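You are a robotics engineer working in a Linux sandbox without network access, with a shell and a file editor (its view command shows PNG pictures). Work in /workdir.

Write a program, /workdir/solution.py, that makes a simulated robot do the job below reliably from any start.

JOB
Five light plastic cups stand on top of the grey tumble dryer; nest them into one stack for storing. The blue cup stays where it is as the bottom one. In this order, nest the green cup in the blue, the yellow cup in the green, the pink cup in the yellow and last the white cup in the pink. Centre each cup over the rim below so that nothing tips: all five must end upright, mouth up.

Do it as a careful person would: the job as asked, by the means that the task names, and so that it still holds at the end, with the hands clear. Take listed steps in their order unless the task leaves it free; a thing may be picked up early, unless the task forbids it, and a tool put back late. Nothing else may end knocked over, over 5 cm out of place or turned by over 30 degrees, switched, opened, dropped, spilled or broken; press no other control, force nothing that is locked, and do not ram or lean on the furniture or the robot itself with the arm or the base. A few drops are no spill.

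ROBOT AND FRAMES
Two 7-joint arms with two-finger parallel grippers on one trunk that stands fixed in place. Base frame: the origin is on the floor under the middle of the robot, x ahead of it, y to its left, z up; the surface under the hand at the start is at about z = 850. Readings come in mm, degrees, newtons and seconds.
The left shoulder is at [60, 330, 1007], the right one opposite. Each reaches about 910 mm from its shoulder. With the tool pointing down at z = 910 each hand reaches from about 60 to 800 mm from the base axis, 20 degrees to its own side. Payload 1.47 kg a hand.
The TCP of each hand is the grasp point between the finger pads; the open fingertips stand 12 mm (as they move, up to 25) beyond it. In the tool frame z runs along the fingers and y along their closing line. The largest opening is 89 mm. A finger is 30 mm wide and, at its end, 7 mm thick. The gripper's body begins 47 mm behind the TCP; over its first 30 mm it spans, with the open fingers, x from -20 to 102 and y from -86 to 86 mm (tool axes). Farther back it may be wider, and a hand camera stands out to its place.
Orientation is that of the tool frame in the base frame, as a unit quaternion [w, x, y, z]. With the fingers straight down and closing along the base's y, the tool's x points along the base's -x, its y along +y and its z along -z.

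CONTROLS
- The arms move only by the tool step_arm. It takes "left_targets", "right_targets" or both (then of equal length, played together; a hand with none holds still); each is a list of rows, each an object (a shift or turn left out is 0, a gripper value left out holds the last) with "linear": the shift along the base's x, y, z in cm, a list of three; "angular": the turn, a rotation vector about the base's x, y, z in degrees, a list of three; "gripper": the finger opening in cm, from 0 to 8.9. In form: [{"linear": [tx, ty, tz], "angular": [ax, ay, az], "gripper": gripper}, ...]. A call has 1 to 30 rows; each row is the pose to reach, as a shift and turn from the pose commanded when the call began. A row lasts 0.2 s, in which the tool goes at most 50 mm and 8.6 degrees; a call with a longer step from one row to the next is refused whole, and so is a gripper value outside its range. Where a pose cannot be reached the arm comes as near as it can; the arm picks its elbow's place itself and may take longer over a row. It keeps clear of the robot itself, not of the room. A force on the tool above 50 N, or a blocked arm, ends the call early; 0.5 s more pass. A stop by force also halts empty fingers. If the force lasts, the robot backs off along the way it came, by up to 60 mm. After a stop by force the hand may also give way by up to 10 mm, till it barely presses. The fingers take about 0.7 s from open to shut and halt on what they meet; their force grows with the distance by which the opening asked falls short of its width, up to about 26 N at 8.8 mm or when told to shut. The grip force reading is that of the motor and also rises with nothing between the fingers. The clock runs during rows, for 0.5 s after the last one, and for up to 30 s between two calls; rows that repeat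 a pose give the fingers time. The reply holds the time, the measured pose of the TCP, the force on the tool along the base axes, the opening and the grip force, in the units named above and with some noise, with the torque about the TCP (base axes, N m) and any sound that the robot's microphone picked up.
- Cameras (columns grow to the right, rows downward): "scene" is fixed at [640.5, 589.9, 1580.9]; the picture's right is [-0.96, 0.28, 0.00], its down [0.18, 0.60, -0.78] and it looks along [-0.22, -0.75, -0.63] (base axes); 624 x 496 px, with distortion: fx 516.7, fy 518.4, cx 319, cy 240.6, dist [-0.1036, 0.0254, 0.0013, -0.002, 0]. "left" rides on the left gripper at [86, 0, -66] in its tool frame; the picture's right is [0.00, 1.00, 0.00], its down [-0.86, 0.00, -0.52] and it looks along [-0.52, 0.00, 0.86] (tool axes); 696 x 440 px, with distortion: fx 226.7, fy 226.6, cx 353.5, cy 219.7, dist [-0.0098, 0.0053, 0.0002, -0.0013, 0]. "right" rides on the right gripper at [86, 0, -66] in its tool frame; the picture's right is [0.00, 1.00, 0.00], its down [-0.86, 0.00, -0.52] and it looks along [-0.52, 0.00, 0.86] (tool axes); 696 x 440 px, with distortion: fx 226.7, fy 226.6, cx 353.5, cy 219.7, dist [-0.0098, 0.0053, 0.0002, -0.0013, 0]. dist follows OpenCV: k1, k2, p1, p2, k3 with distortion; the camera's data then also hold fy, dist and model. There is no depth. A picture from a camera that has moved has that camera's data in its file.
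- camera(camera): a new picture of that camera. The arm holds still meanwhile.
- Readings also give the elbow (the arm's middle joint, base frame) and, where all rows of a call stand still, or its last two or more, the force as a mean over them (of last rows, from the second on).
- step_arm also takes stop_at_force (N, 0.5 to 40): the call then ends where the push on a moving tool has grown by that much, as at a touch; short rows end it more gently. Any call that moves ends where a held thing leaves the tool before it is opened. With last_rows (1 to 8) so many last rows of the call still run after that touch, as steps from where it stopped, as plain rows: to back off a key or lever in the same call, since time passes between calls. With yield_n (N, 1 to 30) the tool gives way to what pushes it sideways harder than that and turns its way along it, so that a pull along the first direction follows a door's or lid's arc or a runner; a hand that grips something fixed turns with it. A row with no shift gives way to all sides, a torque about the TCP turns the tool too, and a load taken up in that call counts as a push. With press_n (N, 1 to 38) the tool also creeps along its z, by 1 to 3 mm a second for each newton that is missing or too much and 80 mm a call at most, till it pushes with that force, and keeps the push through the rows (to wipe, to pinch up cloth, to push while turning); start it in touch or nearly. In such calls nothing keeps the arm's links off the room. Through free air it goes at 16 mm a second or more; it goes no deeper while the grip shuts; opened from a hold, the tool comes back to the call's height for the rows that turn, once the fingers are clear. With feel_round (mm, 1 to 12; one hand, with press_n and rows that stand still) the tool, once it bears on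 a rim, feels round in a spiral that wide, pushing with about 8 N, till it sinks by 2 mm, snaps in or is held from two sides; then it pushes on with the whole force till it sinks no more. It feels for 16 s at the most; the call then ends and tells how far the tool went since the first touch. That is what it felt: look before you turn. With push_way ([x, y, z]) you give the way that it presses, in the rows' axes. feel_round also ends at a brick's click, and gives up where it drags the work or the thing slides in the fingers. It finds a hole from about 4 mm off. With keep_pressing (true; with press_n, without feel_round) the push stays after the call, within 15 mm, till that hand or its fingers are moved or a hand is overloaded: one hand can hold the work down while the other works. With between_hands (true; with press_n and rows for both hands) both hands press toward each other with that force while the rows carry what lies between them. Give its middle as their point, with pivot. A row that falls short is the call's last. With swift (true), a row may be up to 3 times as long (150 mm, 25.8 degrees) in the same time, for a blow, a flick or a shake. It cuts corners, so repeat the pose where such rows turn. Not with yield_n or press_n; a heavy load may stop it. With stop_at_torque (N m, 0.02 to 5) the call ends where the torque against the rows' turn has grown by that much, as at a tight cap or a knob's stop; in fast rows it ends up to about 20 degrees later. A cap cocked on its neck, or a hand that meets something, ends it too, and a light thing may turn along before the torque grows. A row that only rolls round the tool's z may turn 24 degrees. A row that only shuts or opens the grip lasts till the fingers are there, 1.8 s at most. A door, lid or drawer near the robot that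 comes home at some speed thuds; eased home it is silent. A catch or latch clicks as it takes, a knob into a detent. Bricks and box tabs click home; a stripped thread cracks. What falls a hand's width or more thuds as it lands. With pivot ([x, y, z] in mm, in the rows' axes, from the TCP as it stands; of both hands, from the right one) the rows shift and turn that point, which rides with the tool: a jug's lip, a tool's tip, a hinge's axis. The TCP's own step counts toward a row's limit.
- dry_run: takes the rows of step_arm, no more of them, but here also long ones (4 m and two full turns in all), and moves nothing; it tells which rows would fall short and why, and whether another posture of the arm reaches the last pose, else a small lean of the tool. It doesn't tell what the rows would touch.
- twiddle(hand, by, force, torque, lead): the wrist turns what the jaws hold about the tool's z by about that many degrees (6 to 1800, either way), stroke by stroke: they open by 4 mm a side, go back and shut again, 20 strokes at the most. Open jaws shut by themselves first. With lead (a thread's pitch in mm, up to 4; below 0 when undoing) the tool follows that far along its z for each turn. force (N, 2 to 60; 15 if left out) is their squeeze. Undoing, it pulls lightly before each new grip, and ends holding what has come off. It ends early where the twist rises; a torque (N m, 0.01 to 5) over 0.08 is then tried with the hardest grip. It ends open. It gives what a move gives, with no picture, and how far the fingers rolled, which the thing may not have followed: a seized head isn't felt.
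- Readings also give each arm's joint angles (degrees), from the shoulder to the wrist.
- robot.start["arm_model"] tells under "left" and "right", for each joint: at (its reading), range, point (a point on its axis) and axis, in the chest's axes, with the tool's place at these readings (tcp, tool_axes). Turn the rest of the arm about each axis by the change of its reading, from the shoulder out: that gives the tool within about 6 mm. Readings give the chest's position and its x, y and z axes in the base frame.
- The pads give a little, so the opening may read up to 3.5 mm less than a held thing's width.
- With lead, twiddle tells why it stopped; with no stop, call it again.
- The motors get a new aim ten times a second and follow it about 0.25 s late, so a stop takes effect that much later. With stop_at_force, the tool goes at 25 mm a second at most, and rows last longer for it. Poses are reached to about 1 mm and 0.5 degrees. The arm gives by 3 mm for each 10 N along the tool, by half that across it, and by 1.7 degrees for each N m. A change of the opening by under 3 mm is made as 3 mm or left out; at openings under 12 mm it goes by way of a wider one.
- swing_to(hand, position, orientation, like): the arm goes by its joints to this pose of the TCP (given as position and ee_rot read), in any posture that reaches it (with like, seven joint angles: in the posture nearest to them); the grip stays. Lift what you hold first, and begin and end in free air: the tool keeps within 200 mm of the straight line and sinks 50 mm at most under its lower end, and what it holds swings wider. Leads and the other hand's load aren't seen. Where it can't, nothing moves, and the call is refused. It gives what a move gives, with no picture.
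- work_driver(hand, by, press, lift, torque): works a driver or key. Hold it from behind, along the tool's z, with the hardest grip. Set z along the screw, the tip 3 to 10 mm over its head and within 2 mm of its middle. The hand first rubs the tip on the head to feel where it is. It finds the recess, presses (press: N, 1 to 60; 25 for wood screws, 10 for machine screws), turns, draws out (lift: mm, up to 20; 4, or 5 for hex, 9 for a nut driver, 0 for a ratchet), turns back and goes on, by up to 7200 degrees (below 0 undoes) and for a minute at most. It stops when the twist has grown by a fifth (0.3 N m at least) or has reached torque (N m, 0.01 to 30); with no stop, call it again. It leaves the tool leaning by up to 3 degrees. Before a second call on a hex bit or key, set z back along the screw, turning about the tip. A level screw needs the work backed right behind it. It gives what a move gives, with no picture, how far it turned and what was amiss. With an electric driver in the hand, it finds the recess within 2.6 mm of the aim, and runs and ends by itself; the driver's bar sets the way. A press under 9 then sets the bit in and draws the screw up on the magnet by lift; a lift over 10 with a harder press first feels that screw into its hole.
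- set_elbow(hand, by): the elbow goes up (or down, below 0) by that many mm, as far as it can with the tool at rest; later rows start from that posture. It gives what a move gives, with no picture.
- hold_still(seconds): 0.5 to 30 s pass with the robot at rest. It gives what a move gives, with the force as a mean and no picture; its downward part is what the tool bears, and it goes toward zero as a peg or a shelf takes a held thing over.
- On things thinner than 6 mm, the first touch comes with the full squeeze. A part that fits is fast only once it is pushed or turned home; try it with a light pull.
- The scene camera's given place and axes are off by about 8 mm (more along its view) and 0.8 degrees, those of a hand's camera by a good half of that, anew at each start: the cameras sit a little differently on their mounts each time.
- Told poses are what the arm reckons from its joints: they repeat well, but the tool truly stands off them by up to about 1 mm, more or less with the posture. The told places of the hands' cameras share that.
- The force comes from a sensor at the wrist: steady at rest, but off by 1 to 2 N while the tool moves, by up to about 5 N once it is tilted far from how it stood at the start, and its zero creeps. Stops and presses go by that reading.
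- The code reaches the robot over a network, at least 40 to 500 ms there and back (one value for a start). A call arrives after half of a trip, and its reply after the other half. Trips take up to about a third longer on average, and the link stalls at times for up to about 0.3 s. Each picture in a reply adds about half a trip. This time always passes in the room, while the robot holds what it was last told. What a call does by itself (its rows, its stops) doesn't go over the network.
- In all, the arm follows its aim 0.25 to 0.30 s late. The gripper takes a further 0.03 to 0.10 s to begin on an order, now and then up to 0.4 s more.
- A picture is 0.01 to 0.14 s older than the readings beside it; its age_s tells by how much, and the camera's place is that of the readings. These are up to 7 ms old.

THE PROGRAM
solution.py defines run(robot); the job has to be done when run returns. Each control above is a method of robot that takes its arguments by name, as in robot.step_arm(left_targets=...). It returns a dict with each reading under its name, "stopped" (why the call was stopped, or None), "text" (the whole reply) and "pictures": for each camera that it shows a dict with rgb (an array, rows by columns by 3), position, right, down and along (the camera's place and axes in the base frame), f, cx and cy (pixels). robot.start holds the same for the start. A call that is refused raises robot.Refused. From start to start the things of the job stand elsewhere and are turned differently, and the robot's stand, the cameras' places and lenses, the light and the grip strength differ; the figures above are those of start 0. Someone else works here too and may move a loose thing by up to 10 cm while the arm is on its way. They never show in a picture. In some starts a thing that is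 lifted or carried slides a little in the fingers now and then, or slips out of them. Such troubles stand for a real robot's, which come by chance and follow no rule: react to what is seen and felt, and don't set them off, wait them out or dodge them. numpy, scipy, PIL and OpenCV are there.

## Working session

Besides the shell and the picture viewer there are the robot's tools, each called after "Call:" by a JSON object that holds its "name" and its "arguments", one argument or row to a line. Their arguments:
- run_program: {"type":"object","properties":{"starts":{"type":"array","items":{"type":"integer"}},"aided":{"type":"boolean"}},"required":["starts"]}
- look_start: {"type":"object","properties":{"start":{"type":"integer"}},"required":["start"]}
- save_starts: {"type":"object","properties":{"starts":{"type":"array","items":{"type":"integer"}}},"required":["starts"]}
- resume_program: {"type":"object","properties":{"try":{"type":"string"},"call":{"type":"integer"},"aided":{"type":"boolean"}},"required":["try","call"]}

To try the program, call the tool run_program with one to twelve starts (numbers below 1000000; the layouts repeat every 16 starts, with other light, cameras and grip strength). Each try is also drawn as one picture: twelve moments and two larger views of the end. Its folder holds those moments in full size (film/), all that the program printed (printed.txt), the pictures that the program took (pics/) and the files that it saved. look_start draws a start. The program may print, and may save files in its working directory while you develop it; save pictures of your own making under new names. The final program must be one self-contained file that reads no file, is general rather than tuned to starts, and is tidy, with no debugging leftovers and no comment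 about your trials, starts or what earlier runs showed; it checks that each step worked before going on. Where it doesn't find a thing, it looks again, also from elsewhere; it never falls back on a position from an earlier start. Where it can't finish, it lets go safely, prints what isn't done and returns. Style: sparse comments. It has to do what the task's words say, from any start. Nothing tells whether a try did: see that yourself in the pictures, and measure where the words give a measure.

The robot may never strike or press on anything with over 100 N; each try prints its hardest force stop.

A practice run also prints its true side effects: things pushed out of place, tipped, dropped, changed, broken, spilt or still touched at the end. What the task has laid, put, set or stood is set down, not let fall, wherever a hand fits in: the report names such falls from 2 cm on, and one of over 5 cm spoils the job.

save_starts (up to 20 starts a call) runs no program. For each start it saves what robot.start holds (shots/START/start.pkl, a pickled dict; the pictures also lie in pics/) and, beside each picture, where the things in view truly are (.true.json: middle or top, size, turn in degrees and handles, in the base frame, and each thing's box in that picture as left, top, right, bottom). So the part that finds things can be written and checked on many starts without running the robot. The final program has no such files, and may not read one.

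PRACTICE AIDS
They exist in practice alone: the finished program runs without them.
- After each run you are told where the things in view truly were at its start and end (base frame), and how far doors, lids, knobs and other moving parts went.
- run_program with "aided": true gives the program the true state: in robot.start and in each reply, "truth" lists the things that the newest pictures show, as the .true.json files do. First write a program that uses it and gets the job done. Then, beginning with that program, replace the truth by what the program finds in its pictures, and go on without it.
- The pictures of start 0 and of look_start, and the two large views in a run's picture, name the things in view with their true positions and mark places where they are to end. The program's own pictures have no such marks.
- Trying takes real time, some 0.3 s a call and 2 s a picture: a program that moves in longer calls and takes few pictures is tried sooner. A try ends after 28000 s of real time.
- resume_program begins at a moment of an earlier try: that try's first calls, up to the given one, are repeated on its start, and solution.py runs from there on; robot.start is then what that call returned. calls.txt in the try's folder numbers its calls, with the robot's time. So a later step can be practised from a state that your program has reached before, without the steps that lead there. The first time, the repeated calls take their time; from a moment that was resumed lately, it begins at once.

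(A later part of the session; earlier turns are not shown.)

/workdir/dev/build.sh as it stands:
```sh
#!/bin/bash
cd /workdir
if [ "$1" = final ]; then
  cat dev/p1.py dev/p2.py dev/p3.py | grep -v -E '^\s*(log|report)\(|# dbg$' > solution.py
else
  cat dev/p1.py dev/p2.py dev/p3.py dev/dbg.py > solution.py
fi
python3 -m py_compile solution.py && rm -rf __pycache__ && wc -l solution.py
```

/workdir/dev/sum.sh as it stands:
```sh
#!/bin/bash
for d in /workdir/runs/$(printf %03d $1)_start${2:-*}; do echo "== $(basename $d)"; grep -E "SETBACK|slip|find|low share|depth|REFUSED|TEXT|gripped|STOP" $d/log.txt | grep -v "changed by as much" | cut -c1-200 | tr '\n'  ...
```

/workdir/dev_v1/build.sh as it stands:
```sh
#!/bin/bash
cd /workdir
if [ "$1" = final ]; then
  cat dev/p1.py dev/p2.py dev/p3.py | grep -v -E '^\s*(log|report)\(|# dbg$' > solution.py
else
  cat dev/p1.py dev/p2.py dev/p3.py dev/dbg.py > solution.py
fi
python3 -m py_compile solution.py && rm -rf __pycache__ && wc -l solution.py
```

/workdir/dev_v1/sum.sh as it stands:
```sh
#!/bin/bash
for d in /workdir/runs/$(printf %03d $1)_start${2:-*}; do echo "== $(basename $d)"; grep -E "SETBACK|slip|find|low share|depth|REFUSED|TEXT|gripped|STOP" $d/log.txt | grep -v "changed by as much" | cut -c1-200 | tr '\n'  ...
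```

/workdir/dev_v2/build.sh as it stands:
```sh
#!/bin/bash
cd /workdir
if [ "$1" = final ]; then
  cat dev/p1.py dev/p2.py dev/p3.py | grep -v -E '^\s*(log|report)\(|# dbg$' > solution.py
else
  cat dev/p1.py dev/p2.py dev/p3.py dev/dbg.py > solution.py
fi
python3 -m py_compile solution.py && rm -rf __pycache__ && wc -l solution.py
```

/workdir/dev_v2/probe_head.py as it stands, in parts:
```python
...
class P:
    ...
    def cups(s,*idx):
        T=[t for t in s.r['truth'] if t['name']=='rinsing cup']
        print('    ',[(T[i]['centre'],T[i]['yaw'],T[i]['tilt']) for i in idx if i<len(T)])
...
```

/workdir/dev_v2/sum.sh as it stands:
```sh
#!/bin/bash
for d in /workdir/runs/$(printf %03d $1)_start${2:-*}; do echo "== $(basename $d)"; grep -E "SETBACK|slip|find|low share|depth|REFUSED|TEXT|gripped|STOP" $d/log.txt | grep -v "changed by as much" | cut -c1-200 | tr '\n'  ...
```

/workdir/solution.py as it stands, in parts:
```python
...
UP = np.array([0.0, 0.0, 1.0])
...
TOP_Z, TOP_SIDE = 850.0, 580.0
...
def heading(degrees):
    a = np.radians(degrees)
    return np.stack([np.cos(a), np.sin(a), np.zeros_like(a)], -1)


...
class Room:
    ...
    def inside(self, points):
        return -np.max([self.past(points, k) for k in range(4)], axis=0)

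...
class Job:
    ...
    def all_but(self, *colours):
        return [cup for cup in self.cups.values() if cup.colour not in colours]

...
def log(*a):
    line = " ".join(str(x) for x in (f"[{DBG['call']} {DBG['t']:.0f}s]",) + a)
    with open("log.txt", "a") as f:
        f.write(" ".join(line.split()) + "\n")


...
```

```bash
cd /workdir; cut -c1-220 runs/013_start50/log.txt | grep -v -E "q err|swing|travel"
```

```text
[0 0s] find white 0.86 (array([ 620.2, -168.8, 850. ]), 'standing', array([-0., 0., 1.]))
[17 45s] obs 1 srllrslr b:0.9 g:0.89 y:0.95 p:0.79 w:0.95
[20 45s] obs 2 lrs b:0.94 g:0.92 y:0.95 p:0.81 w:0.96
[20 45s] plan green left nest [ 0.2 -39.6 20.8 -14.8 -14.6 16.1 0. 74. -76.6 62.4 0.2 -15.9 537.8 46. ] [1.5] [ 77. 49. 32. 266. 310. 115. 48. 38.] [5.3]
[20 45s] plan green right nest [ -0.1 -43.4 -14.6 26.1 23.3 70.5 0. 74. -11. 29.4 -11. -43. 537.8 46. ] [6.] [105. 43. 29. 83. 310. 20. 36. 29.] [8.8]
[25 57s] obs 3 ls b:0.92 g:0.94 y:0.85 p:0.97 w:0.92
[27 59s] obs 4 l b:0.82 g:0.91 y:- p:- w:- ['white', 'yellow', 'pink']
[30 66s] gripped 72.4 69.2
[34 68s] obs 5 lrs b:0.97 g:0.89 y:0.94 p:0.94 w:0.96
[34 68s] carry nest [-76.6 62.4 0.2 -15.9 537.8 46. ] [1.2] [ 88. 47. 32. 266. 344. 118. 73. 40.]
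[36 74s] STOP stopped in row 8 (left hand): the held thing left the tool; the commanded pose is now the at [545.1, 125.1, 1044.1] [400.1, -271.4, 1290.5] grip before (17.8, 0.0)
[36 74s] resync [22.8 12.3 -9.5 4.4 -0. 0.1]
[36 74s] SETBACK the left hand was stopped: stopped in row 8 (left hand): the held thing left the tool; the commanded pose is now the measured one
[44 84s] low share green None
[44 84s] find green 0.85 (array([601.8, 117.2, 880. ]), 'lying', array([ 0.5, -0.9, 0.1]))
[44 84s] obs 6 lrs b:0.91 y:0.96 p:0.82 w:0.96 g:0.89
[44 84s] plan green left stand [ -0.6 -17.9 22.9 -26.9 -58.6 -14. 9.1 74. -44.3 0. 0. 0. 480.8 -80.2] [270.] [233. 20. -20. 227. 281. 0. 37. 31.] [4.7]
[44 84s] plan green left stand [ 0. 88. -4.5 -44.2 121.4 38. -35. 74. -44.3 0. 0. 0. 480.8 -80.2] [12642.6] [ 223. -19. -46. 87. 202. -2. 19. -360.] [6.5]
[44 84s] plan green right stand [ -0.7 -38.8 -55.3 -75.8 -58.6 -14. 5.2 74. 29.2 0. 0. 0. 480.8 -95.2] [248.3] [170. 26. -19. 265. 300. 13. 48. 39.] [5.3]
[44 84s] plan green right stand [ 0.7 13.3 34. -40.5 121.4 38. -5.8 74. 29.2 0. 0. 0. 480.8 -95.2] [354.3] [105. 22. -27. 267. 307. 11. 49. 37.] [4.4]
[44 84s] plan green left lay [ 0.7 -25. 77.5 -55.9 -58.6 5.4 -6. 85.8 -112.3 4.1 104.2 -181.9 516. -31.7] [18.9] [208. 32. 18. 49. 276. 21. 48. 38.] [9.4]
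[44 84s] plan green left lay [ 0.2 -90.5 53.7 -25.5 121.4 0.4 -1.7 84.1 10.9 62.7 94.5 114.9 544.9 -105.3] [12.9] [251. 30. 17. 63. 244. 21. 44. 37.] [12.3]
[44 84s] plan green right lay [ -1.3 -1.4 21.3 -57.1 -58.6 -0.7 6.5 82.5 -88.5 53.2 49.9 -146.1 471.5 -58. ] [16.5] [191. 32. 11. 220. 287. 20. 47. 38.] [10.2]
[44 84s] plan green right lay [ 0.3 -72.2 42.2 -9.5 121.4 7.2 -6.5 84.7 62. 98.6 57.3 80.2 512.8 -61.4] [8.2] [179. 30. 19. 186. 260. 21. 33. 37.] [10.9]
[50 112s] obs 7 rs b:0.82 y:0.93 p:0.85 w:0.92 g:0.99
[52 114s] obs 8 r b:0.67 y:- p:0.97 w:- g:0.99 ['white', 'yellow']
[55 121s] gripped 73.3 69.2
[59 123s] obs 9 lrs b:0.91 y:0.95 p:0.94 w:0.84 g:0.82
[59 123s] carry lay [ 64.7 99.2 43.7 112.8 504.3 -55.1] [2.2] [171. 30. 25. 276. 261. 19. 33. 38.]
[64 131s] obs 10 lrs b:0.92 y:0.93 p:0.82 w:0.93 g:0.86
[67 138s] STOP stopped in row 10 (right hand): the force on the tool changed by as much as was asked; the at [401.8, 272.7, 1290.5] [469.9, -130.6, 893.0] grip before (0.1, 16.5)
[67 138s] resync [-0.1 0.5 10.5 -0.1 0.1 0.2]
[67 138s] set down [0.1 0.4 0.6]
[75 148s] obs 11 lrs b:0.94 y:0.96 p:0.84 w:0.95 g:0.93
[75 148s] plan green left stand [ -0. -20.6 15.3 -59.5 -114.8 -14. 18. 74. 44.3 17.6 -19.2 -39.5 484.4 -97.1] [14.9] [282. 6. 44. 58. 276. 41. 47. 38.] [8.]
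[75 148s] plan green left stand [ -0.3 -125.1 75.6 -100.9 65.2 46.2 -12.8 74. 107. 39.1 11.9 -12.8 483.1 -99.4] [11.2] [278. 10. 37. 58. 249. 25. 38. 37.] [9.]
[75 148s] plan green right stand [ 0.1 -62.8 -17.8 -76.1 -114.8 -16.6 0.7 74. 48.5 20.5 -23.9 -16.3 486.8 -94.8] [1.3] [214. 31. 49. 259. 217. 128. 22. 36.] [11.4]
[75 148s] plan green right stand [ 0.2 -5.5 2.2 -13.6 65.2 38. 1.3 74. 106.8 -13.8 13.4 -11.7 484.5 -92.8] [1.7] [191. 27. 32. 116. 286. 106. 36. 35.] [6.2]
[80 167s] obs 12 rs b:0.92 y:0.91 p:0.79 w:0.94 g:0.99
[82 169s] obs 13 r b:0.83 y:0.83 p:0.77 w:0.95 g:1.0
[84 175s] gripped 73.3 69.2
[85 176s] STOP stopped in row 5 (right hand): the held thing left the tool; the commanded pose is now the at [401.8, 272.6, 1290.5] [472.8, -121.9, 945.6] grip before (0.0, 18.5)
[85 176s] resync [ 0.3 -0.4 0.2 0.2 0.1 0.1]
[85 176s] SETBACK the right hand was stopped: stopped in row 5 (right hand): the held thing left the tool; the commanded pose is now the measured one
[93 186s] low share green None
[93 186s] find green 0.92 (array([498.8, -61.8, 880. ]), 'lying', array([-0.4, -0.9, 0.1]))
[93 186s] obs 14 lrs b:0.93 y:0.95 p:0.81 w:0.94 g:0.96
[93 186s] plan green left stand [ -0.1 -15.4 -18.5 -45. -114.8 -14. 19.8 74. 36.7 27.6 9. 43.4 482.6 -102.2] [17.1] [290. 3. 36. 60. 297. 69. 47. 36.] [8.]
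[93 186s] plan green left stand [ -0.3 -40.6 11.7 -136.6 65.2 48.8 -14.7 74. 37.1 48.7 29.4 -18.7 483.6 -104.7] [14.2] [276. 7. 29. 59. 269. 22. 39. 36.] [9.5]
[93 186s] plan green right stand [ -0. -49.9 -17.4 -63.1 -114.8 -15.1 -0.7 74. 48.6 34.2 4.3 -13.2 486.5 -95.3] [1.3] [206. 28. 47. 238. 214. 115. 22. 34.] [11.6]
[93 186s] plan green right stand [ -0. -12.8 5.1 -25. 65.2 44.6 1.1 74. 109.2 15.6 0.3 -55.8 481.4 -104.1] [1.8] [208. 30. 36. 132. 271. 132. 34. 35.] [6.5]
[97 204s] obs 15 rs b:0.91 y:0.94 p:0.8 w:0.93 g:0.96
[99 207s] obs 16 r b:0.83 y:0.83 p:0.71 w:0.95 g:1.0
[102 214s] gripped 73.3 69.2
[106 216s] obs 17 lrs b:0.92 y:0.93 p:0.74 w:0.92 g:0.95
[106 216s] carry stand [112.5 11.1 -2.9 -29.3 486.7 -96.2] [0.8] [254. 44. 37. 128. 309. 134. 41. 35.]
[111 223s] obs 18 lrs b:0.91 y:0.99 p:0.84 w:0.9 g:0.78
[114 230s] STOP stopped in row 11 (right hand): the force on the tool changed by as much as was asked; the at [401.8, 272.7, 1290.5] [486.5, -97.0, 922.5] grip before (0.0, 18.2)
[114 230s] resync [ 0.1 -0.1 9. -0.2 -0. -0.1]
[114 230s] set down [ 0.3 -0. -1. ]
[122 243s] obs 19 lrs b:0.93 y:0.96 p:0.8 w:0.94 g:0.96
[122 243s] plan green left nest [ -0.1 15.8 -7.3 -42.9 -55.9 11.2 0. 74. 32.4 -0.1 -18.1 -45.5 538.2 45.8] [0.7] [275. 54. 30. 129. 309. 105. 47. 40.] [5.2]
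[122 243s] plan green right nest [ 0. -5.7 14.1 -43.6 43.8 20.7 0. 74. 50.8 -18.6 -12. -9.2 538.2 45.8] [0.7] [221. 54. 33. 210. 308. 136. 44. 40.] [3.5]
[126 252s] obs 20 rs b:0.89 y:0.94 p:0.87 w:0.96 g:0.92
[128 254s] obs 21 r b:0.92 y:0.92 p:- w:0.98 g:0.99 ['pink']
[130 259s] gripped 72.0 69.2
[134 261s] obs 22 lrs b:0.93 y:0.95 p:0.8 w:0.95 g:0.85
[134 261s] carry nest [ 50.8 -18.6 -12. -9.2 538.2 45.8] [0.3] [283. 54. 32. 209. 346. 137. 51. 40.]
[139 266s] obs 23 lrs b:0.91 y:0.95 p:0.75 w:0.96 g:0.88
[144 270s] obs 24 lrs b:0.79 y:0.94 p:0.69 w:0.95 g:0.84
[144 270s] off [-0.9 0.5 9.9] 0.0
[146 277s] STOP stopped in row 20 (right hand): the force on the tool changed by as much as was asked; the at [401.8, 272.7, 1290.5] [538.4, 44.7, 976.7] grip before (0.0, 18.4)
[146 277s] resync [-0.4 0.2 3.1 0.2 0.1 0.1]
[146 277s] depth 35.4 True
[154 288s] obs 25 lrs b:0.75 y:0.96 p:0.81 w:0.96 g:0.94
[154 288s] count green [-0.1 0.3 -0.3] 0.1
[154 288s] obs 26 lrs b:0.75 y:0.96 p:0.82 w:0.96 g:0.94
[154 288s] plan yellow left nest [ 0.1 14. -35.7 -58. -44.6 14.1 0. 74. 18.8 -3.5 -47.5 56.1 538.4 44.8] [1.7] [324. 59. 31. 136. 309. 94. 44. 40.] [5.2]
[154 288s] plan yellow right nest [ 0. -0.5 15. -43.1 47.8 20.4 0. 74. 41.3 -23.9 -24.4 10.4 538.4 44.8] [1.5] [226. 50. 29. 180. 269. 109. 31. 40.] [4.1]
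[158 297s] obs 27 rs b:0.77 y:0.94 p:0.9 w:0.92 g:0.91
[160 299s] obs 28 r b:- y:1.0 p:- w:- g:- ['white', 'pink', 'green']
[163 306s] gripped 73.3 69.2
[167 308s] obs 29 lrs b:0.79 y:0.87 p:0.83 w:0.94 g:0.94
[167 308s] carry nest [ 41.3 -23.9 -24.4 10.4 538.4 44.8] [1.1] [269. 50. 29. 179. 292. 105. 41. 40.]
[172 313s] obs 30 lrs b:0.7 y:0.89 p:0.77 w:0.97 g:0.94
[177 317s] obs 31 lrs b:0.8 y:0.88 p:0.76 w:0.97 g:0.9
[177 317s] off [ 0. -0.1 10.8] 0.4
[179 324s] STOP stopped in row 20 (right hand): the force on the tool changed by as much as was asked; the at [401.8, 272.7, 1290.5] [539.5, 45.7, 1029.9] grip before (0.0, 16.7)
[179 324s] resync [-0.4 0.3 3.5 0. -0.1 -0.4]
[179 324s] depth 35.0 True
[187 335s] obs 32 lrs b:0.77 y:0.96 p:0.8 w:0.96 g:0.69
[187 335s] count yellow [-0.3 0.4 0. ] 0.9
[187 335s] obs 33 lrs b:0.75 y:0.97 p:0.8 w:0.96 g:0.67
[187 335s] plan pink left nest [ -0.1 -16.6 23.8 14.6 -39.1 17.6 0. 74. 18.5 -48.1 -82.9 151.1 538.1 43.7] [3.4] [189. 70. 33. 99. 309. 34. 47. 39.] [6.9]
[187 335s] plan pink right nest [ -0.1 7.7 -15.2 -6.1 45.7 24.8 0. 74. 76.5 -15.4 -49. 89. 538.1 43.7] [2.2] [120. 67. 30. 179. 308. 72. 47. 39.] [5.1]
[191 346s] obs 34 rs b:0.83 y:0.94 p:0.92 w:0.91 g:0.84
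[193 348s] obs 35 r b:0.96 y:- p:0.9 w:0.89 g:- ['yellow']
[196 354s] gripped 72.4 69.2
[200 356s] obs 36 lrs b:0.77 y:0.95 p:0.78 w:0.91 g:0.74
[200 356s] carry nest [ 76.5 -15.4 -49. 89. 538.1 43.7] [1.8] [181. 66. 29. 177. 339. 73. 77. 40.]
[205 362s] obs 37 lrs b:0.76 y:0.97 p:0.72 w:0.96 g:0.71
[210 367s] slip? [-0.4 -1.1 -1.8] [-0.6 1.7 -0. ] True
[210 367s] obs 38 lrs b:0.65 y:0.89 p:0.63 w:0.91 g:0.75
[210 367s] off [ 0.4 -2.7 8.8] 0.9
[214 369s] obs 39 lrs b:0.67 y:0.91 p:0.63 w:0.93 g:0.74
[214 369s] off [ 0.7 0.9 10.8] 0.4
[216 376s] depth 37.1 False
[224 386s] obs 40 lrs b:0.74 y:0.84 p:0.75 w:0.94 g:0.7
[224 386s] count pink [-0.6 -1.3 -1.6] 0.6
[224 386s] obs 41 lrs b:0.75 y:0.75 p:0.76 w:0.95 g:0.63
[224 386s] plan white left nest [ -0.1 17.2 -1.9 17. -12.1 33.9 0. 74. 19.2 -76.1 -44.5 -2.4 538. 42.3] [3.8] [182. 46. 30. 80. 309. 56. 47. 37.] [7.]
[224 386s] plan white right nest [ 0.1 -0.8 -15.6 -22. 29.7 22.6 0. 74. 66.1 -28. -44.7 67.2 538. 42.3] [3.2] [130. 68. 28. 170. 308. 43. 47. 40.] [5.2]
[228 396s] obs 42 rs b:0.84 y:- p:0.75 w:0.98 g:0.74
[230 398s] obs 43 r b:0.91 y:- p:- w:0.99 g:- ['pink']
[233 404s] gripped 72.7 69.2
[237 406s] obs 44 lrs b:0.81 y:0.73 p:0.77 w:0.93 g:0.69
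[237 406s] carry nest [ 66.1 -28. -44.7 67.2 538. 42.3] [2.8] [178. 65. 28. 170. 329. 41. 61. 39.]
[238 409s] STOP stopped in row 6 (right hand): the held thing left the tool; the commanded pose is now the at [402.0, 272.7, 1290.5] [559.9, -142.7, 1025.7] grip before (0.0, 15.7)
[238 409s] resync [ 36. -14.3 -25.6 -8.1 -0.1 0.2]
[238 409s] SETBACK the right hand was stopped: stopped in row 6 (right hand): the held thing left the tool; the commanded pose is now the measured one
[246 418s] low share white None
[246 418s] find white 0.89 (array([ 656.6, -161.9, 880.1]), 'lying', array([1. , 0.2, 0.1]))
[246 418s] obs 45 lrs b:0.7 y:0.73 p:0.75 g:0.65 w:0.93
[246 418s] plan white left stand [ -0.4 -33.8 -89.2 -7.5 12.8 -14. -35. 74. -46.6 0. 0. 0. 405.8 -35.2] [32657.1] [ 171. 5. 19. 203. 305. -0. 36. -561.] [5.]
[246 418s] plan white left stand [ -0.3 -156.4 -54. -130.5 -167.2 38. 33.7 74. -46.6 0. 0. 0. 405.8 -35.2] [209543.6] [ 166. -9. -53. 211. 293. 7. -8. -1544.] [6.9]
[246 418s] plan white right stand [ 0.1 55.2 5.8 -57.1 12.8 -14. 8. 74. 35.2 0. 0. 0. 435.8 -65.2] [54328.7] [ 26. 59. 155. 389. 257. -3. 28. -777.] [3.9]
[246 418s] plan white right stand [ 0.7 -68. 53.5 -107.9 192.8 39.2 -21.7 74. 35.2 0. 0. 0. 435.8 -65.2] [274776.3] [ -74. 61. 97. 390. 164. -3. 0. -2358.] [8.2]
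[246 418s] plan white left lay [ -1.4 66.1 32.2 -35.2 12.8 39.8 -3.3 56.7 -33.6 -18.8 -5.3 -36.2 365.4 -14.7] [1.8] [142. 28. 31. 87. 247. 23. 32. 26.] [14.2]
[246 418s] plan white left lay [ 0.7 -101.2 -29.3 6.5 -167.2 4.8 34.1 40.6 -46.6 0. 0. 0. 405.8 -35.2] [529.8] [135. -9. -24. 181. 308. -1. 25. 33.] [5.8]
[246 418s] plan white right lay [ 0.1 1. 0.8 -9. 12.8 2.4 -0.6 19.6 -30.1 -7.9 -1.9 21.5 486. -95. ] [0.1] [ 99. 33. 57. 294. 304. 41. 48. 38.] [6.5]
[246 418s] plan white right lay [ -0.9 -75.3 -12. -66.5 192.8 -13. 1.4 69.7 123.2 13.4 -11.8 23.1 467.6 -71.4] [0.3] [ 51. 30. 46. 241. 206. 28. 24. 39.] [11.1]
[250 448s] obs 46 rs b:0.77 y:- p:0.76 g:0.73 w:0.95
[252 450s] obs 47 r b:0.73 y:- p:- g:- w:0.96 ['pink']
[255 457s] gripped 64.4 61.8
[259 459s] obs 48 lrs b:0.73 y:0.71 p:0.76 g:0.67 w:0.91
[259 459s] carry lay [ -54.1 0.9 2.5 -2.5 567.7 -106.7] [0.] [ 84. 33. 69. 339. 306. 59. 77. 39.]
[264 466s] obs 49 lrs b:0.68 y:0.71 p:0.76 g:0.65 w:0.95
[267 472s] STOP stopped in row 10 (right hand): the force on the tool changed by as much as was asked; the at [401.8, 272.7, 1290.5] [579.3, -122.9, 888.1] grip before (0.1, 17.9)
[267 472s] resync [ 0.1 -0.3 10.7 0.2 0.2 0.1]
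[267 472s] set down [ 0.1 -0.3 0.6]
[275 484s] obs 50 lrs b:0.75 y:0.77 p:0.76 g:0.66 w:1.0
[275 484s] plan white left stand [ -0.6 21.7 15.7 -64.7 -53.7 -14.2 27.7 74. -46.6 0. 0. 0. 405.8 -35.2] [91786.4] [ 184. 38. 102. 23. 274. -2. 33. -978.] [4.4]
[275 484s] plan white left stand [ -0.4 -18.6 9.4 -141.7 126.3 38.3 -33.9 74. -46.6 0. 0. 0. 405.8 -35.2] [369200.4] [ 237. 85. 14. -27. 181. -3. 16. -2224.] [7.2]
[275 484s] plan white right stand [ -0.1 -35.5 -4.7 -32.5 -53.7 -14.6 2.2 74. -35.3 24.8 -20.5 -32.3 479.3 -95.9] [1.1] [ 97. 31. 38. 194. 301. 71. 34. 37.] [7.]
[275 484s] plan white right stand [ 1. -33.1 54.6 -4. 126.3 38. -7.3 74. -52.8 18.8 -31. 47.4 478.1 -102. ] [8.2] [ 28. 20. 74. 281. 241. 49. 26. 38.] [11.5]
[279 497s] obs 51 rs b:0.75 y:0.68 p:0.76 g:0.75 w:0.93
[281 499s] obs 52 r b:0.7 y:- p:- g:1.0 w:0.93 ['pink']
[284 506s] gripped 73.3 69.2
[285 508s] STOP stopped in row 6 (right hand): the held thing left the tool; the commanded pose is now the at [401.8, 272.7, 1290.5] [613.0, -165.3, 945.1] grip before (0.1, 18.3)
[285 508s] resync [-0. 0.2 -0.4 0.1 0.1 0. ]
[285 508s] SETBACK the right hand was stopped: stopped in row 6 (right hand): the held thing left the tool; the commanded pose is now the measured one
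[293 520s] low share white None
[293 520s] find white 0.94 (array([ 572.5, -102.9, 880. ]), 'lying', array([ 0.6, -0.8, 0.1]))
[293 520s] obs 53 lrs b:0.75 y:0.77 p:0.77 g:0.68 w:1.0
[293 520s] plan white left stand [ -0.7 8.4 42.8 -71.2 -53.3 -14. 29.8 74. -46.6 0. 0. 0. 405.8 -35.2] [96492.7] [ 188. 26. 97. 27. 283. 3. 42. -992.] [4.5]
[293 520s] plan white left stand [ 0.1 -56.6 55.1 -36.7 126.7 38. -35. 74. -46.6 0. 0. 0. 405.8 -35.2] [429710.3] [ 249. 106. -18. -36. 150. 6. 7. -2415.] [6.6]
[293 520s] plan white right stand [ 0. -17.5 -0.8 -32.7 -53.3 -15.2 1.4 74. -18.9 9.3 4.3 32.5 469.1 -90.8] [1.] [ 95. 33. 38. 209. 280. 53. 33. 38.] [7.3]
[293 520s] plan white right stand [ 0.9 -41.4 60.3 1.8 126.7 38. -6.6 74. -68.4 -76.7 -14.4 -26.6 461.6 -88.3] [8.9] [ 26. 21. 58. 261. 253. 41. 26. 35.] [12.3]
[297 544s] obs 54 rs b:0.74 y:0.82 p:0.76 g:0.74 w:0.93
[299 546s] obs 55 r b:0.74 y:- p:- g:1.0 w:0.89 ['pink']
[302 553s] gripped 73.3 69.2
[306 555s] slip? [-1.4 1.5 -0.3] [-0.3 0.2 3.2] False
[306 555s] obs 56 lrs b:0.77 y:0.76 p:0.76 g:0.67 w:0.87
[306 555s] carry stand [-33. -8.8 -4.7 18.1 474.9 -92.8] [0.7] [130. 32. 46. 192. 302. 119. 35. 38.]
[311 563s] obs 57 lrs b:0.75 y:0.69 p:0.77 g:0.69 w:0.83
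[314 569s] STOP stopped in row 11 (right hand): the force on the tool changed by as much as was asked; the at [401.8, 272.7, 1290.5] [474.8, -91.6, 925.5] grip before (0.0, 16.8)
[314 569s] resync [ 0.3 0.8 9.7 0. 0.1 -0.1]
[314 569s] set down [ 0.3 0.5 -0.3]
[322 581s] obs 58 lrs b:0.76 y:0.74 p:0.75 g:0.69 w:0.94
[322 581s] plan white left nest [ -0. 0.2 4.2 10.8 -44.7 21.3 0. 74. 19.9 -46.3 -31.5 124.4 538.1 41.9] [3.7] [304. 76. 30. 115. 301. 46. 47. 39.] [6.1]
[322 581s] plan white right nest [ 0.2 -24.4 19.7 -24.3 -16.3 26.9 0. 74. 40.2 -23.6 -19.4 123.4 538.1 41.9] [3.] [227. 86. 31. 146. 308. 77. 44. 38.] [6.6]
[327 592s] obs 59 rs b:0.86 y:0.82 p:0.76 g:0.79 w:1.0
[329 594s] obs 60 r b:0.99 y:- p:- g:- w:1.0 ['pink']
[331 599s] gripped 72.4 69.2
[335 601s] slip? [ 0.9 0.2 -0.9] [ 1.6 2. -0.1] False
[335 601s] obs 61 lrs b:0.82 y:0.71 p:0.75 g:0.74 w:0.94
[335 601s] carry nest [ 40.2 -23.6 -19.4 123.4 538.1 41.9] [2.5] [261. 86. 31. 147. 343. 77. 52. 39.]
[340 607s] obs 62 lrs b:0.74 y:0.67 p:0.79 g:0.63 w:0.86
[345 611s] obs 63 lrs b:0.64 y:0.71 p:0.77 g:0.62 w:0.84
[345 611s] off [-0.3 0.1 9. ] 0.5
[347 619s] STOP stopped in row 20 (right hand): the force on the tool changed by as much as was asked; the at [401.8, 272.7, 1290.5] [538.4, 42.2, 1133.4] grip before (0.2, 16.4)
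[347 619s] resync [-0.4 0.2 2.2 0.1 -0. -0.1]
[347 619s] depth 36.3 True
[355 629s] obs 64 lrs b:0.75 y:0.78 p:0.75 g:0.71 w:0.97
[355 629s] count white [-0.2 -0. 1.4] 0.4
```

View /workdir/runs/013_start50/film.png

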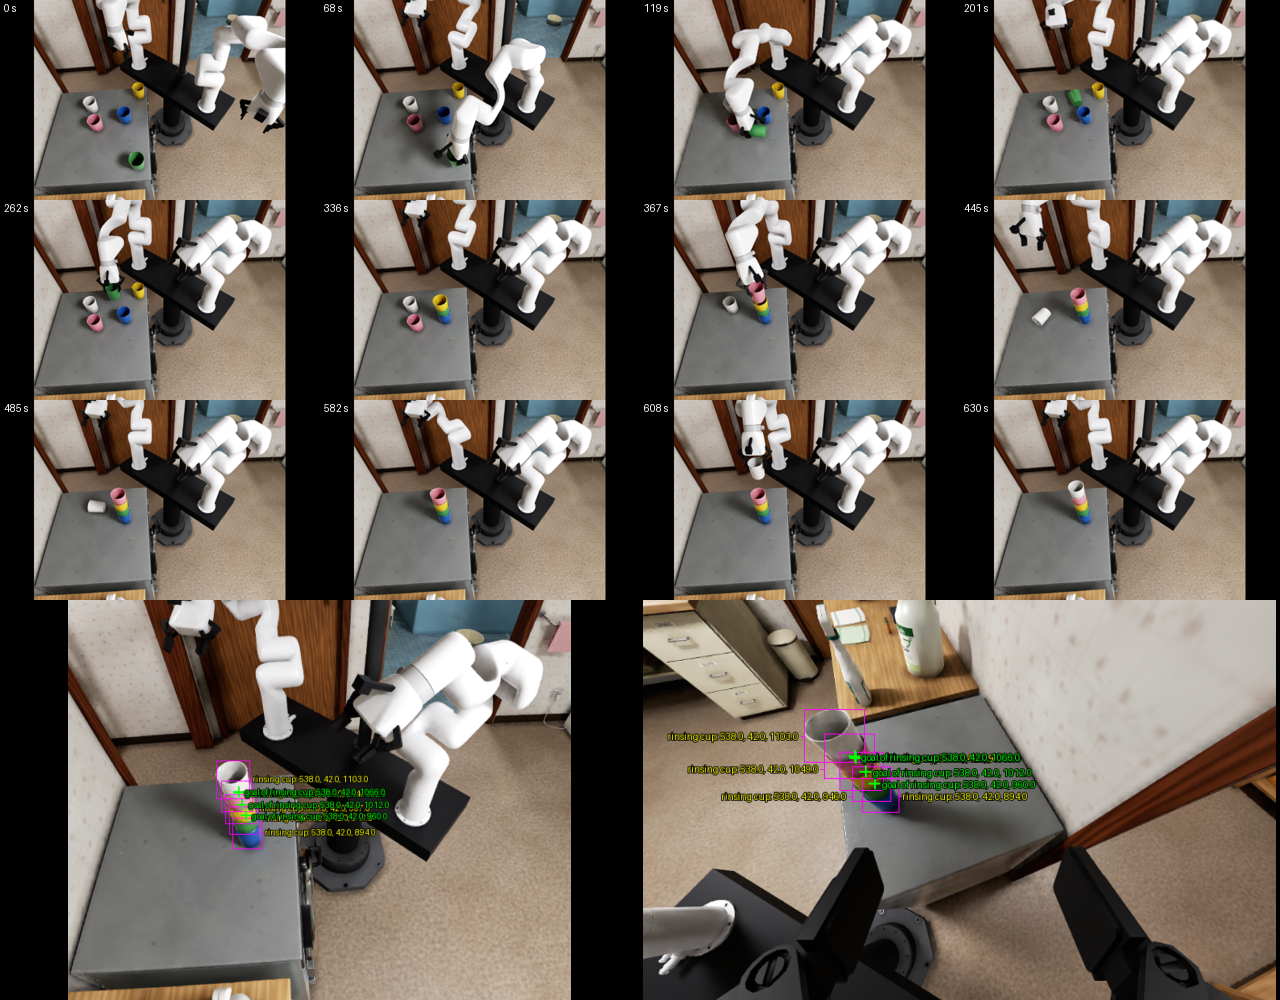

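```bash
cd /workdir && cut -c1-220 runs/013_start51/log.txt | grep -v -E "q err|swing|travel|plan" | head -70; dev/sum.sh 13 | cut -c1-1500 | grep -v start50
```

```text
[0 0s] find white 0.9 (array([ 530.1, -108.2, 850. ]), 'standing', array([0., 0., 1.]))
[17 41s] obs 1 srllrslr b:0.88 g:0.88 y:0.96 p:0.79 w:0.96
[20 41s] obs 2 lrs b:0.89 g:0.91 y:0.97 p:0.8 w:0.97
[24 55s] obs 3 ls b:0.94 g:0.94 y:0.91 p:0.9 w:0.98
[26 56s] low share blue 0.4200289135011499
[26 56s] find blue 0.23 (array([596.5, 25.1, 880. ]), 'lying', array([ 0.8, -0.6, 0.1]))
[26 56s] obs 4 l b:0.42 g:0.97 y:0.62 p:- w:- ['white', 'pink', 'blue']
[29 63s] gripped 73.3 69.2
[33 64s] obs 5 lrs b:0.88 g:0.85 y:0.93 p:0.85 w:0.97
[33 64s] carry nest [-57.6 16.6 1.2 2.3 630.9 17.8] [0.6] [ 81. 45. 32. 305. 349. 85. 79. 40.]
[34 67s] STOP stopped in row 6 (left hand): the held thing left the tool; the commanded pose is now the at [668.7, 215.1, 985.4] [399.7, -269.9, 1291.8] grip before (20.2, 0.2)
[34 67s] resync [17.9 47.7 -0.9 10.3 0.1 0.1]
[34 67s] SETBACK the left hand was stopped: stopped in row 6 (left hand): the held thing left the tool; the commanded pose is now the measured one
[42 77s] low share green None
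[42 77s] find green 0.9 (array([716.6, 231.2, 880. ]), 'lying', array([ 0.7, -0.7, 0.1]))
[42 77s] obs 6 lrs b:0.91 y:0.97 p:0.8 w:0.97 g:0.93
[46 92s] obs 7 ls b:0.9 y:0.74 p:0.9 w:- g:0.88 ['white']
[48 94s] obs 8 l b:0.9 y:- p:- w:- g:0.92 ['yellow', 'pink', 'white']
[51 101s] gripped 66.0 61.5
[55 102s] slip? [ 0.1 0.9 -18.3] [ -0.5 0.4 -13.9] True
[55 102s] obs 9 lrs b:0.88 y:0.95 p:0.83 w:0.91 g:0.83
[55 102s] carry lay [ -58.9 20.8 -37.4 -141.8 356. -2.8] [9.6] [106. 32. 35. 70. 264. 42. 33. 38.]
[60 111s] obs 10 lrs b:0.88 y:0.93 p:0.81 w:0.96 g:0.76
[63 117s] STOP stopped in row 10 (left hand): the force on the tool changed by as much as was asked; the at [362.1, -16.1, 885.9] [399.7, -269.9, 1291.8] grip before (17.1, 0.0)
[63 117s] resync [ 0.5 -0.3 10.3 0.1 0.1 0.1]
[63 117s] set down [ 0.4 -0.3 0.3]
[71 128s] obs 11 lrs b:0.9 y:0.97 p:0.8 w:0.97 g:0.84
[75 140s] obs 12 rs b:0.93 y:0.92 p:0.83 w:0.95 g:0.98
[77 142s] obs 13 r b:- y:0.77 p:- w:1.0 g:0.92 ['pink', 'blue']
[80 148s] gripped 73.7 69.2
[84 150s] slip? [-0.5 1.4 -2.5] [2. 1.5 2. ] True
[84 150s] obs 14 lrs b:0.91 y:0.89 p:0.8 w:0.96 g:0.85
[84 150s] carry stand [-40.7 16.7 -15.1 -32. 376. -36.6] [8.2] [338. 43. 55. 108. 274. 229. 42. 40.]
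[89 157s] slip? [-1.3 0.1 -0.2] [-0.8 -2.9 -0.1] False
[89 157s] obs 15 lrs b:0.86 y:0.93 p:0.79 w:0.94 g:0.77
[92 164s] STOP stopped in row 12 (right hand): the force on the tool changed by as much as was asked; the at [396.8, 265.6, 1285.4] [375.0, -35.9, 924.3] grip before (0.1, 19.8)
[92 164s] resync [-0.4 -0.2 8.6 0.2 0. 0.1]
[92 164s] set down [ 0. 0.2 -1.4]
[100 174s] obs 16 lrs b:0.91 y:0.96 p:0.8 w:0.98 g:0.95
[104 183s] obs 17 rs b:0.92 y:0.93 p:0.85 w:0.96 g:0.95
[106 185s] obs 18 r b:- y:0.93 p:- w:0.99 g:1.0 ['pink', 'blue']
[108 194s] gripped 71.5 69.2
[112 196s] obs 19 lrs b:0.87 y:0.94 p:0.81 w:0.97 g:0.82
[112 196s] carry nest [ 23.4 -28.1 -26.4 -74.1 630.9 17.6] [1.3] [237. 68. 29. 226. 318. 51. 51. 40.]
[117 201s] obs 20 lrs b:0.91 y:0.96 p:0.81 w:0.89 g:0.86
[122 205s] obs 21 lrs b:0.81 y:0.93 p:0.81 w:0.99 g:0.84
[122 205s] off [ 0.5 -0.1 10.1] 0.5
[124 211s] depth 37.0 False
[132 222s] obs 22 lrs b:0.75 y:0.97 p:0.79 w:0.97 g:0.94
[132 222s] count green [-0.9 -0.6 -0.7] 1.5
[132 222s] obs 23 lrs b:0.79 y:0.97 p:0.79 w:0.98 g:0.94
[136 230s] obs 24 ls b:0.78 y:0.95 p:0.84 w:0.99 g:0.93
[138 232s] obs 25 l b:0.91 y:0.98 p:- w:1.0 g:1.0 ['pink']
[141 237s] gripped 73.3 69.2
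[145 239s] obs 26 lrs b:0.82 y:0.93 p:0.8 w:0.94 g:0.95
[145 239s] carry nest [-22.7 -24.8 -5.7 74.9 631.1 18.2] [0.8] [259. 82. 33. 236. 343. 61. 65. 40.]
[150 243s] obs 27 lrs b:0.8 y:0.9 p:0.83 w:0.97 g:0.96
[155 247s] obs 28 lrs b:0.7 y:0.91 p:0.83 w:0.96 g:0.91
[155 247s] off [0.2 0.7 9.3] 0.2
[157 254s] STOP stopped in row 20 (left hand): the force on the tool changed by as much as was asked; the at [630.4, 18.0, 1028.6] [400.0, -269.7, 1290.2] grip before (19.8, 0.0)
[157 254s] resync [-0.3 0.7 2.7 -0.2 -0.1 -0.1]
[157 254s] depth 35.8 True
[165 264s] obs 29 lrs b:0.78 y:0.94 p:0.8 w:0.99 g:0.69
[165 264s] count yellow [-0.5 0.2 0.3] 0.8
[165 264s] obs 30 lrs b:0.78 y:0.94 p:0.8 w:0.99 g:0.7
[171 276s] obs 31 ls b:- y:- p:0.98 w:0.55 g:- ['yellow']
[173 278s] obs 32 l b:- y:- p:1.0 w:- g:- ['yellow', 'white']
[176 284s] gripped 72.8 69.2
[180 286s] obs 33 lrs b:0.69 y:0.83 p:0.88 w:0.82 g:0.58
[180 286s] carry nest [-92. -24.8 43.6 2.7 631.3 19.2] [1.3] [ 93. 45. 37. 318. 307. 49. 69. 37.]
== 013_start48
[0 0s] find white 0.89 (array([406.1, -58.3, 850. ]), 'standing', array([0., 0., 1.])); [34 67s] gripped 73.3 69.2; [50 86s] depth 35.9 True; [67 112s] gripped 71.9 69.2; [81 122s] slip? [-1.1 -0.1 3.8] [-1.3 -0.6 -0. ] True; [87 132s] depth 36.3 True; [110 167s] gripped 71.5 69.2; [126 187s] depth 36.4 True; [143 213s] gripped 71.9 69.2; [159 231s] depth 35.0 True; 
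== 013_start49
[0 0s] find white 0.91 (array([ 739.2, -275.6, 850. ]), 'standing', array([-0., 0., 1.])); [34 71s] gripped 72.5 69.2; [50 94s] depth 34.7 True; [69 126s] gripped 71.7 69.2; [85 149s] depth 36.6 True; [103 183s] gripped 72.0 69.2; [119 205s] depth 38.3 False; [136 236s] gripped 73.1 69.2; [152 258s] depth 37.0 False; 
[0 0s] find white 0.86 (array([ 620.2, -168.8, 850. ]), 'standing', array([-0., 0., 1.])); [30 66s] gripped 72.4 69.2; [36 74s] STOP stopped in row 8 (left hand): the held thing left the tool;  the commanded pose is now the at [545.1, 125.1, 1044.1] [400.1, -271.4, 1290.5] grip before (17.8, 0.0); [36 74s] SETBACK the left hand was stopped: stopped in row 8 (left hand): the held thing left the tool;  the commanded pose is now the measured one; [44 84s] low share green None; [44 84s] find green 0.85 (array([601.8, 117.2, 880. ]), 'lying', array([ 0.5, -0.9, 0.1])); [55 121s] gripped 73.3 69.2; [84 175s] gripped 73.3 69.2; [85 176s] STOP stopped in row 5 (right hand): the held thing left the tool;  the commanded pose is now the at [401.8, 272.6, 1290.5] [472.8, -121.9, 945.6] grip before (0.0, 18.5); [85 176s] SETBACK the right hand was stopped: stopped in row 5 (right hand): the held thing left the tool;  the commanded pose is now the measured one; [93 186s] low share green None; [93 186s] find green 0.92 (array([498.8, -61.8, 880. ]), 'lying', array([-0.4, -0.9, 0.1])); [102 214s] gripped 73.3 69.2; [130 259s] gripped 72.0 69.2; [146 277s] depth 35.4 True; [163 306s] gripped 73.3 69.2; [179 324s] depth 35.0 True; [196 354s] gripped 72.4 69.2; [210 367s] slip? [-0.4 -1.1 -1.8] [-0.6 1.7 -0. ] True; [216 376s] depth 37.1 False; [233 404s] gripped 72.7 69.2; [238 409s] STOP stopped in row 6 (right hand): the held thing left the tool;  the commanded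 pose is now the at [402.0, 272
== 013_start51
[0 0s] find white 0.9 (array([ 530.1, -108.2, 850. ]), 'standing', array([0., 0., 1.])); [26 56s] low share blue 0.4200289135011499; [26 56s] find blue 0.23 (array([596.5, 25.1, 880. ]), 'lying', array([ 0.8, -0.6, 0.1])); [29 63s] gripped 73.3 69.2; [34 67s] STOP stopped in row 6 (left hand): the held thing left the tool;  the commanded pose is now the at [668.7, 215.1, 985.4] [399.7, -269.9, 1291.8] grip before (20.2, 0.2); [34 67s] SETBACK the left hand was stopped: stopped in row 6 (left hand): the held thing left the tool;  the commanded pose is now the measured one; [42 77s] low share green None; [42 77s] find green 0.9 (array([716.6, 231.2, 880. ]), 'lying', array([ 0.7, -0.7, 0.1])); [51 101s] gripped 66.0 61.5; [55 102s] slip? [ 0.1 0.9 -18.3] [ -0.5 0.4 -13.9] True; [80 148s] gripped 73.7 69.2; [84 150s] slip? [-0.5 1.4 -2.5] [2. 1.5 2. ] True; [89 157s] slip? [-1.3 0.1 -0.2] [-0.8 -2.9 -0.1] False; [108 194s] gripped 71.5 69.2; [124 211s] depth 37.0 False; [141 237s] gripped 73.3 69.2; [157 254s] depth 35.8 True; [176 284s] gripped 72.8 69.2; [185 292s] slip? [ 0.7 2.9 -1.1] [ 0.8 1.9 -0. ] False; [192 302s] depth 37.8 False; [209 328s] gripped 71.9 69.2; [225 346s] depth 36.7 False; 
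== 013_start52
[0 0s] find white 0.85 (array([ 502.4, -162. , 850. ]), 'standing', array([0., 0., 1.])); [32 66s] gripped 73.2 69.2; [48 85s] depth 34.8 True; [65 113s] gripped 71.5 69.2; [81 131s] depth 37.3 False; [103 164s] gripped 71.5 69.2; [119 186s] depth 36.3 True; [138 215s] gripped 72.7 69.2; [154 234s] depth 35.3 True; 
== 013_start53
[0 0s] find white 0.88 (array([ 474.3, -269.1, 850. ]), 'standing', array([0., 0., 1.])); [35 68s] gripped 73.2 69.2; [51 86s] depth 35.2 True; [68 113s] gripped 72.4 69.2; [84 130s] depth 36.7 True; [102 158s] gripped 72.4 69.2; [118 178s] depth 37.5 True; [135 203s] gripped 71.6 69.2; [151 221s] depth 37.5 False; 
== 013_start54
[0 0s] find white 0.88 (array([ 837.7, -115.5, 850. ]), 'standing', array([-0., -0., 1.])); [29 60s] gripped 72.0 69.2; [45 78s] depth 36.8 True; [62 110s] gripped 72.8 69.2; [78 130s] depth 37.6 False; [99 165s] gripped 73.2 69.2; [115 184s] depth 37.5 False; [132 216s] gripped 72.4 69.2; [148 236s] depth 36.8 False; 
== 013_start55
[0 0s] find white 0.83 (array([ 651.7, -291.9, 850. ]), 'standing', array([0., 0., 1.])); [29 61s] gripped 72.0 69.2; [33 63s] slip? [0.7 1.4 4.6] [ 0.8 1.2 -0. ] True; [45 79s] depth 34.9 True; [62 106s] gripped 72.0 69.2; [78 124s] depth 36.3 True; [95 152s] gripped 73.2 69.2; [111 173s] depth 37.2 False; [129 203s] gripped 73.2 69.2; [145 223s] depth 37.3 False; 
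```

```bash
cd /workdir && ls runs/013_start50 runs/013_start50/film | head -120; sed -n 78,92p runs/013_start50/calls.txt | cut -c1-250
```

```text
runs/013_start50:
calls.txt
film
film.png
log.txt
obs01.pkl
obs02.pkl
obs03.pkl
obs04.pkl
obs05.pkl
obs06.pkl
obs07.pkl
obs08.pkl
obs09.pkl
obs10.pkl
obs11.pkl
obs12.pkl
obs13.pkl
obs14.pkl
obs15.pkl
obs16.pkl
obs17.pkl
obs18.pkl
obs19.pkl
obs20.pkl
obs21.pkl
obs22.pkl
obs23.pkl
obs24.pkl
obs25.pkl
obs26.pkl
obs27.pkl
obs28.pkl
obs29.pkl
obs30.pkl
obs31.pkl
obs32.pkl
obs33.pkl
obs34.pkl
obs35.pkl
obs36.pkl
obs37.pkl
obs38.pkl
obs39.pkl
obs40.pkl
obs41.pkl
obs42.pkl
obs43.pkl
obs44.pkl
obs45.pkl
obs46.pkl
obs47.pkl
obs48.pkl
obs49.pkl
obs50.pkl
obs51.pkl
obs52.pkl
obs53.pkl
obs54.pkl
obs55.pkl
obs56.pkl
obs57.pkl
obs58.pkl
obs59.pkl
obs60.pkl
obs61.pkl
obs62.pkl
obs63.pkl
obs64.pkl
pics
printed.txt
solution.py

runs/013_start50/film:
00_0s.png
01_68s.png
02_119s.png
03_201s.png
04_262s.png
05_336s.png
06_367s.png
07_445s.png
08_485s.png
09_582s.png
10_608s.png
11_630s.png
78 166.7 s step_arm
79 166.8 s camera
80 167.1 s camera
81 169.1 s step_arm
82 169.2 s camera
83 172.9 s step_arm
84 174.7 s step_arm
85 176.4 s step_arm
86 178.1 s step_arm
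87 179.9 s step_arm
88 181.2 s step_arm
89 184.6 s step_arm
90 186.5 s step_arm
91 186.7 s camera
92 187.0 s camera
```

```bash
cd /workdir && cat > dev/inj_move.py <<'E'


INJ = {"done": set(), "rng": None}


def shove(job, cups, when):
    rng = INJ["rng"]
    names = [c.colour for c in cups]
    for _ in range(200):
        d = heading(rng.uniform(0, 360)) * rng.choice([12, 25, 50, 75, 100])
        p = cups[0].foot * [1, 1, 0] + TOP_Z * UP + d
        if job.room.inside(p) > 45 and all(np.linalg.norm((o.foot - p)[:2]) > 90 for o in job.all_but(*names) if o.state != "held"):
            for c in cups:
                c.foot = c.foot + d
            log("INJECT", when, names, d)
            return


def once(job, when):
    if INJ["rng"] is None:
        INJ["rng"] = np.random.default_rng(int(abs(job.robot.start["left_position"][0]) * 1000))
        INJ["order"] = INJ["rng"].permutation(["cup", "cup", "stack_before", "stack_lift", "stack_near"])
    key = job.height
    if INJ["order"][key] == when and key not in INJ["done"]:
        INJ["done"].add(key)
        return True


_pick, _nest, _centre = Job.pick, Job.nest, Job.centre


def pick(self, colour, aims):
    if once(self, "cup"):
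        shove(self, [self.cups[colour]], "cup")
    if once(self, "stack_before"):
        shove(self, self.stack, "stack_before")
    return _pick(self, colour, aims)


def nest(self, hand, numbers):
    if once(self, "stack_lift"):
        shove(self, self.stack, "stack_lift")
    return _nest(self, hand, numbers)


def centre(self, hand):
    if once(self, "stack_near"):
        shove(self, self.stack, "stack_near")
    return _centre(self, hand)


Job.pick, Job.nest, Job.centre = pick, nest, centre
E
dev/build.sh && cat dev/inj_move.py >> solution.py && python3 -m py_compile solution.py && rm -rf __pycache__
```

```text
1345 solution.py
```

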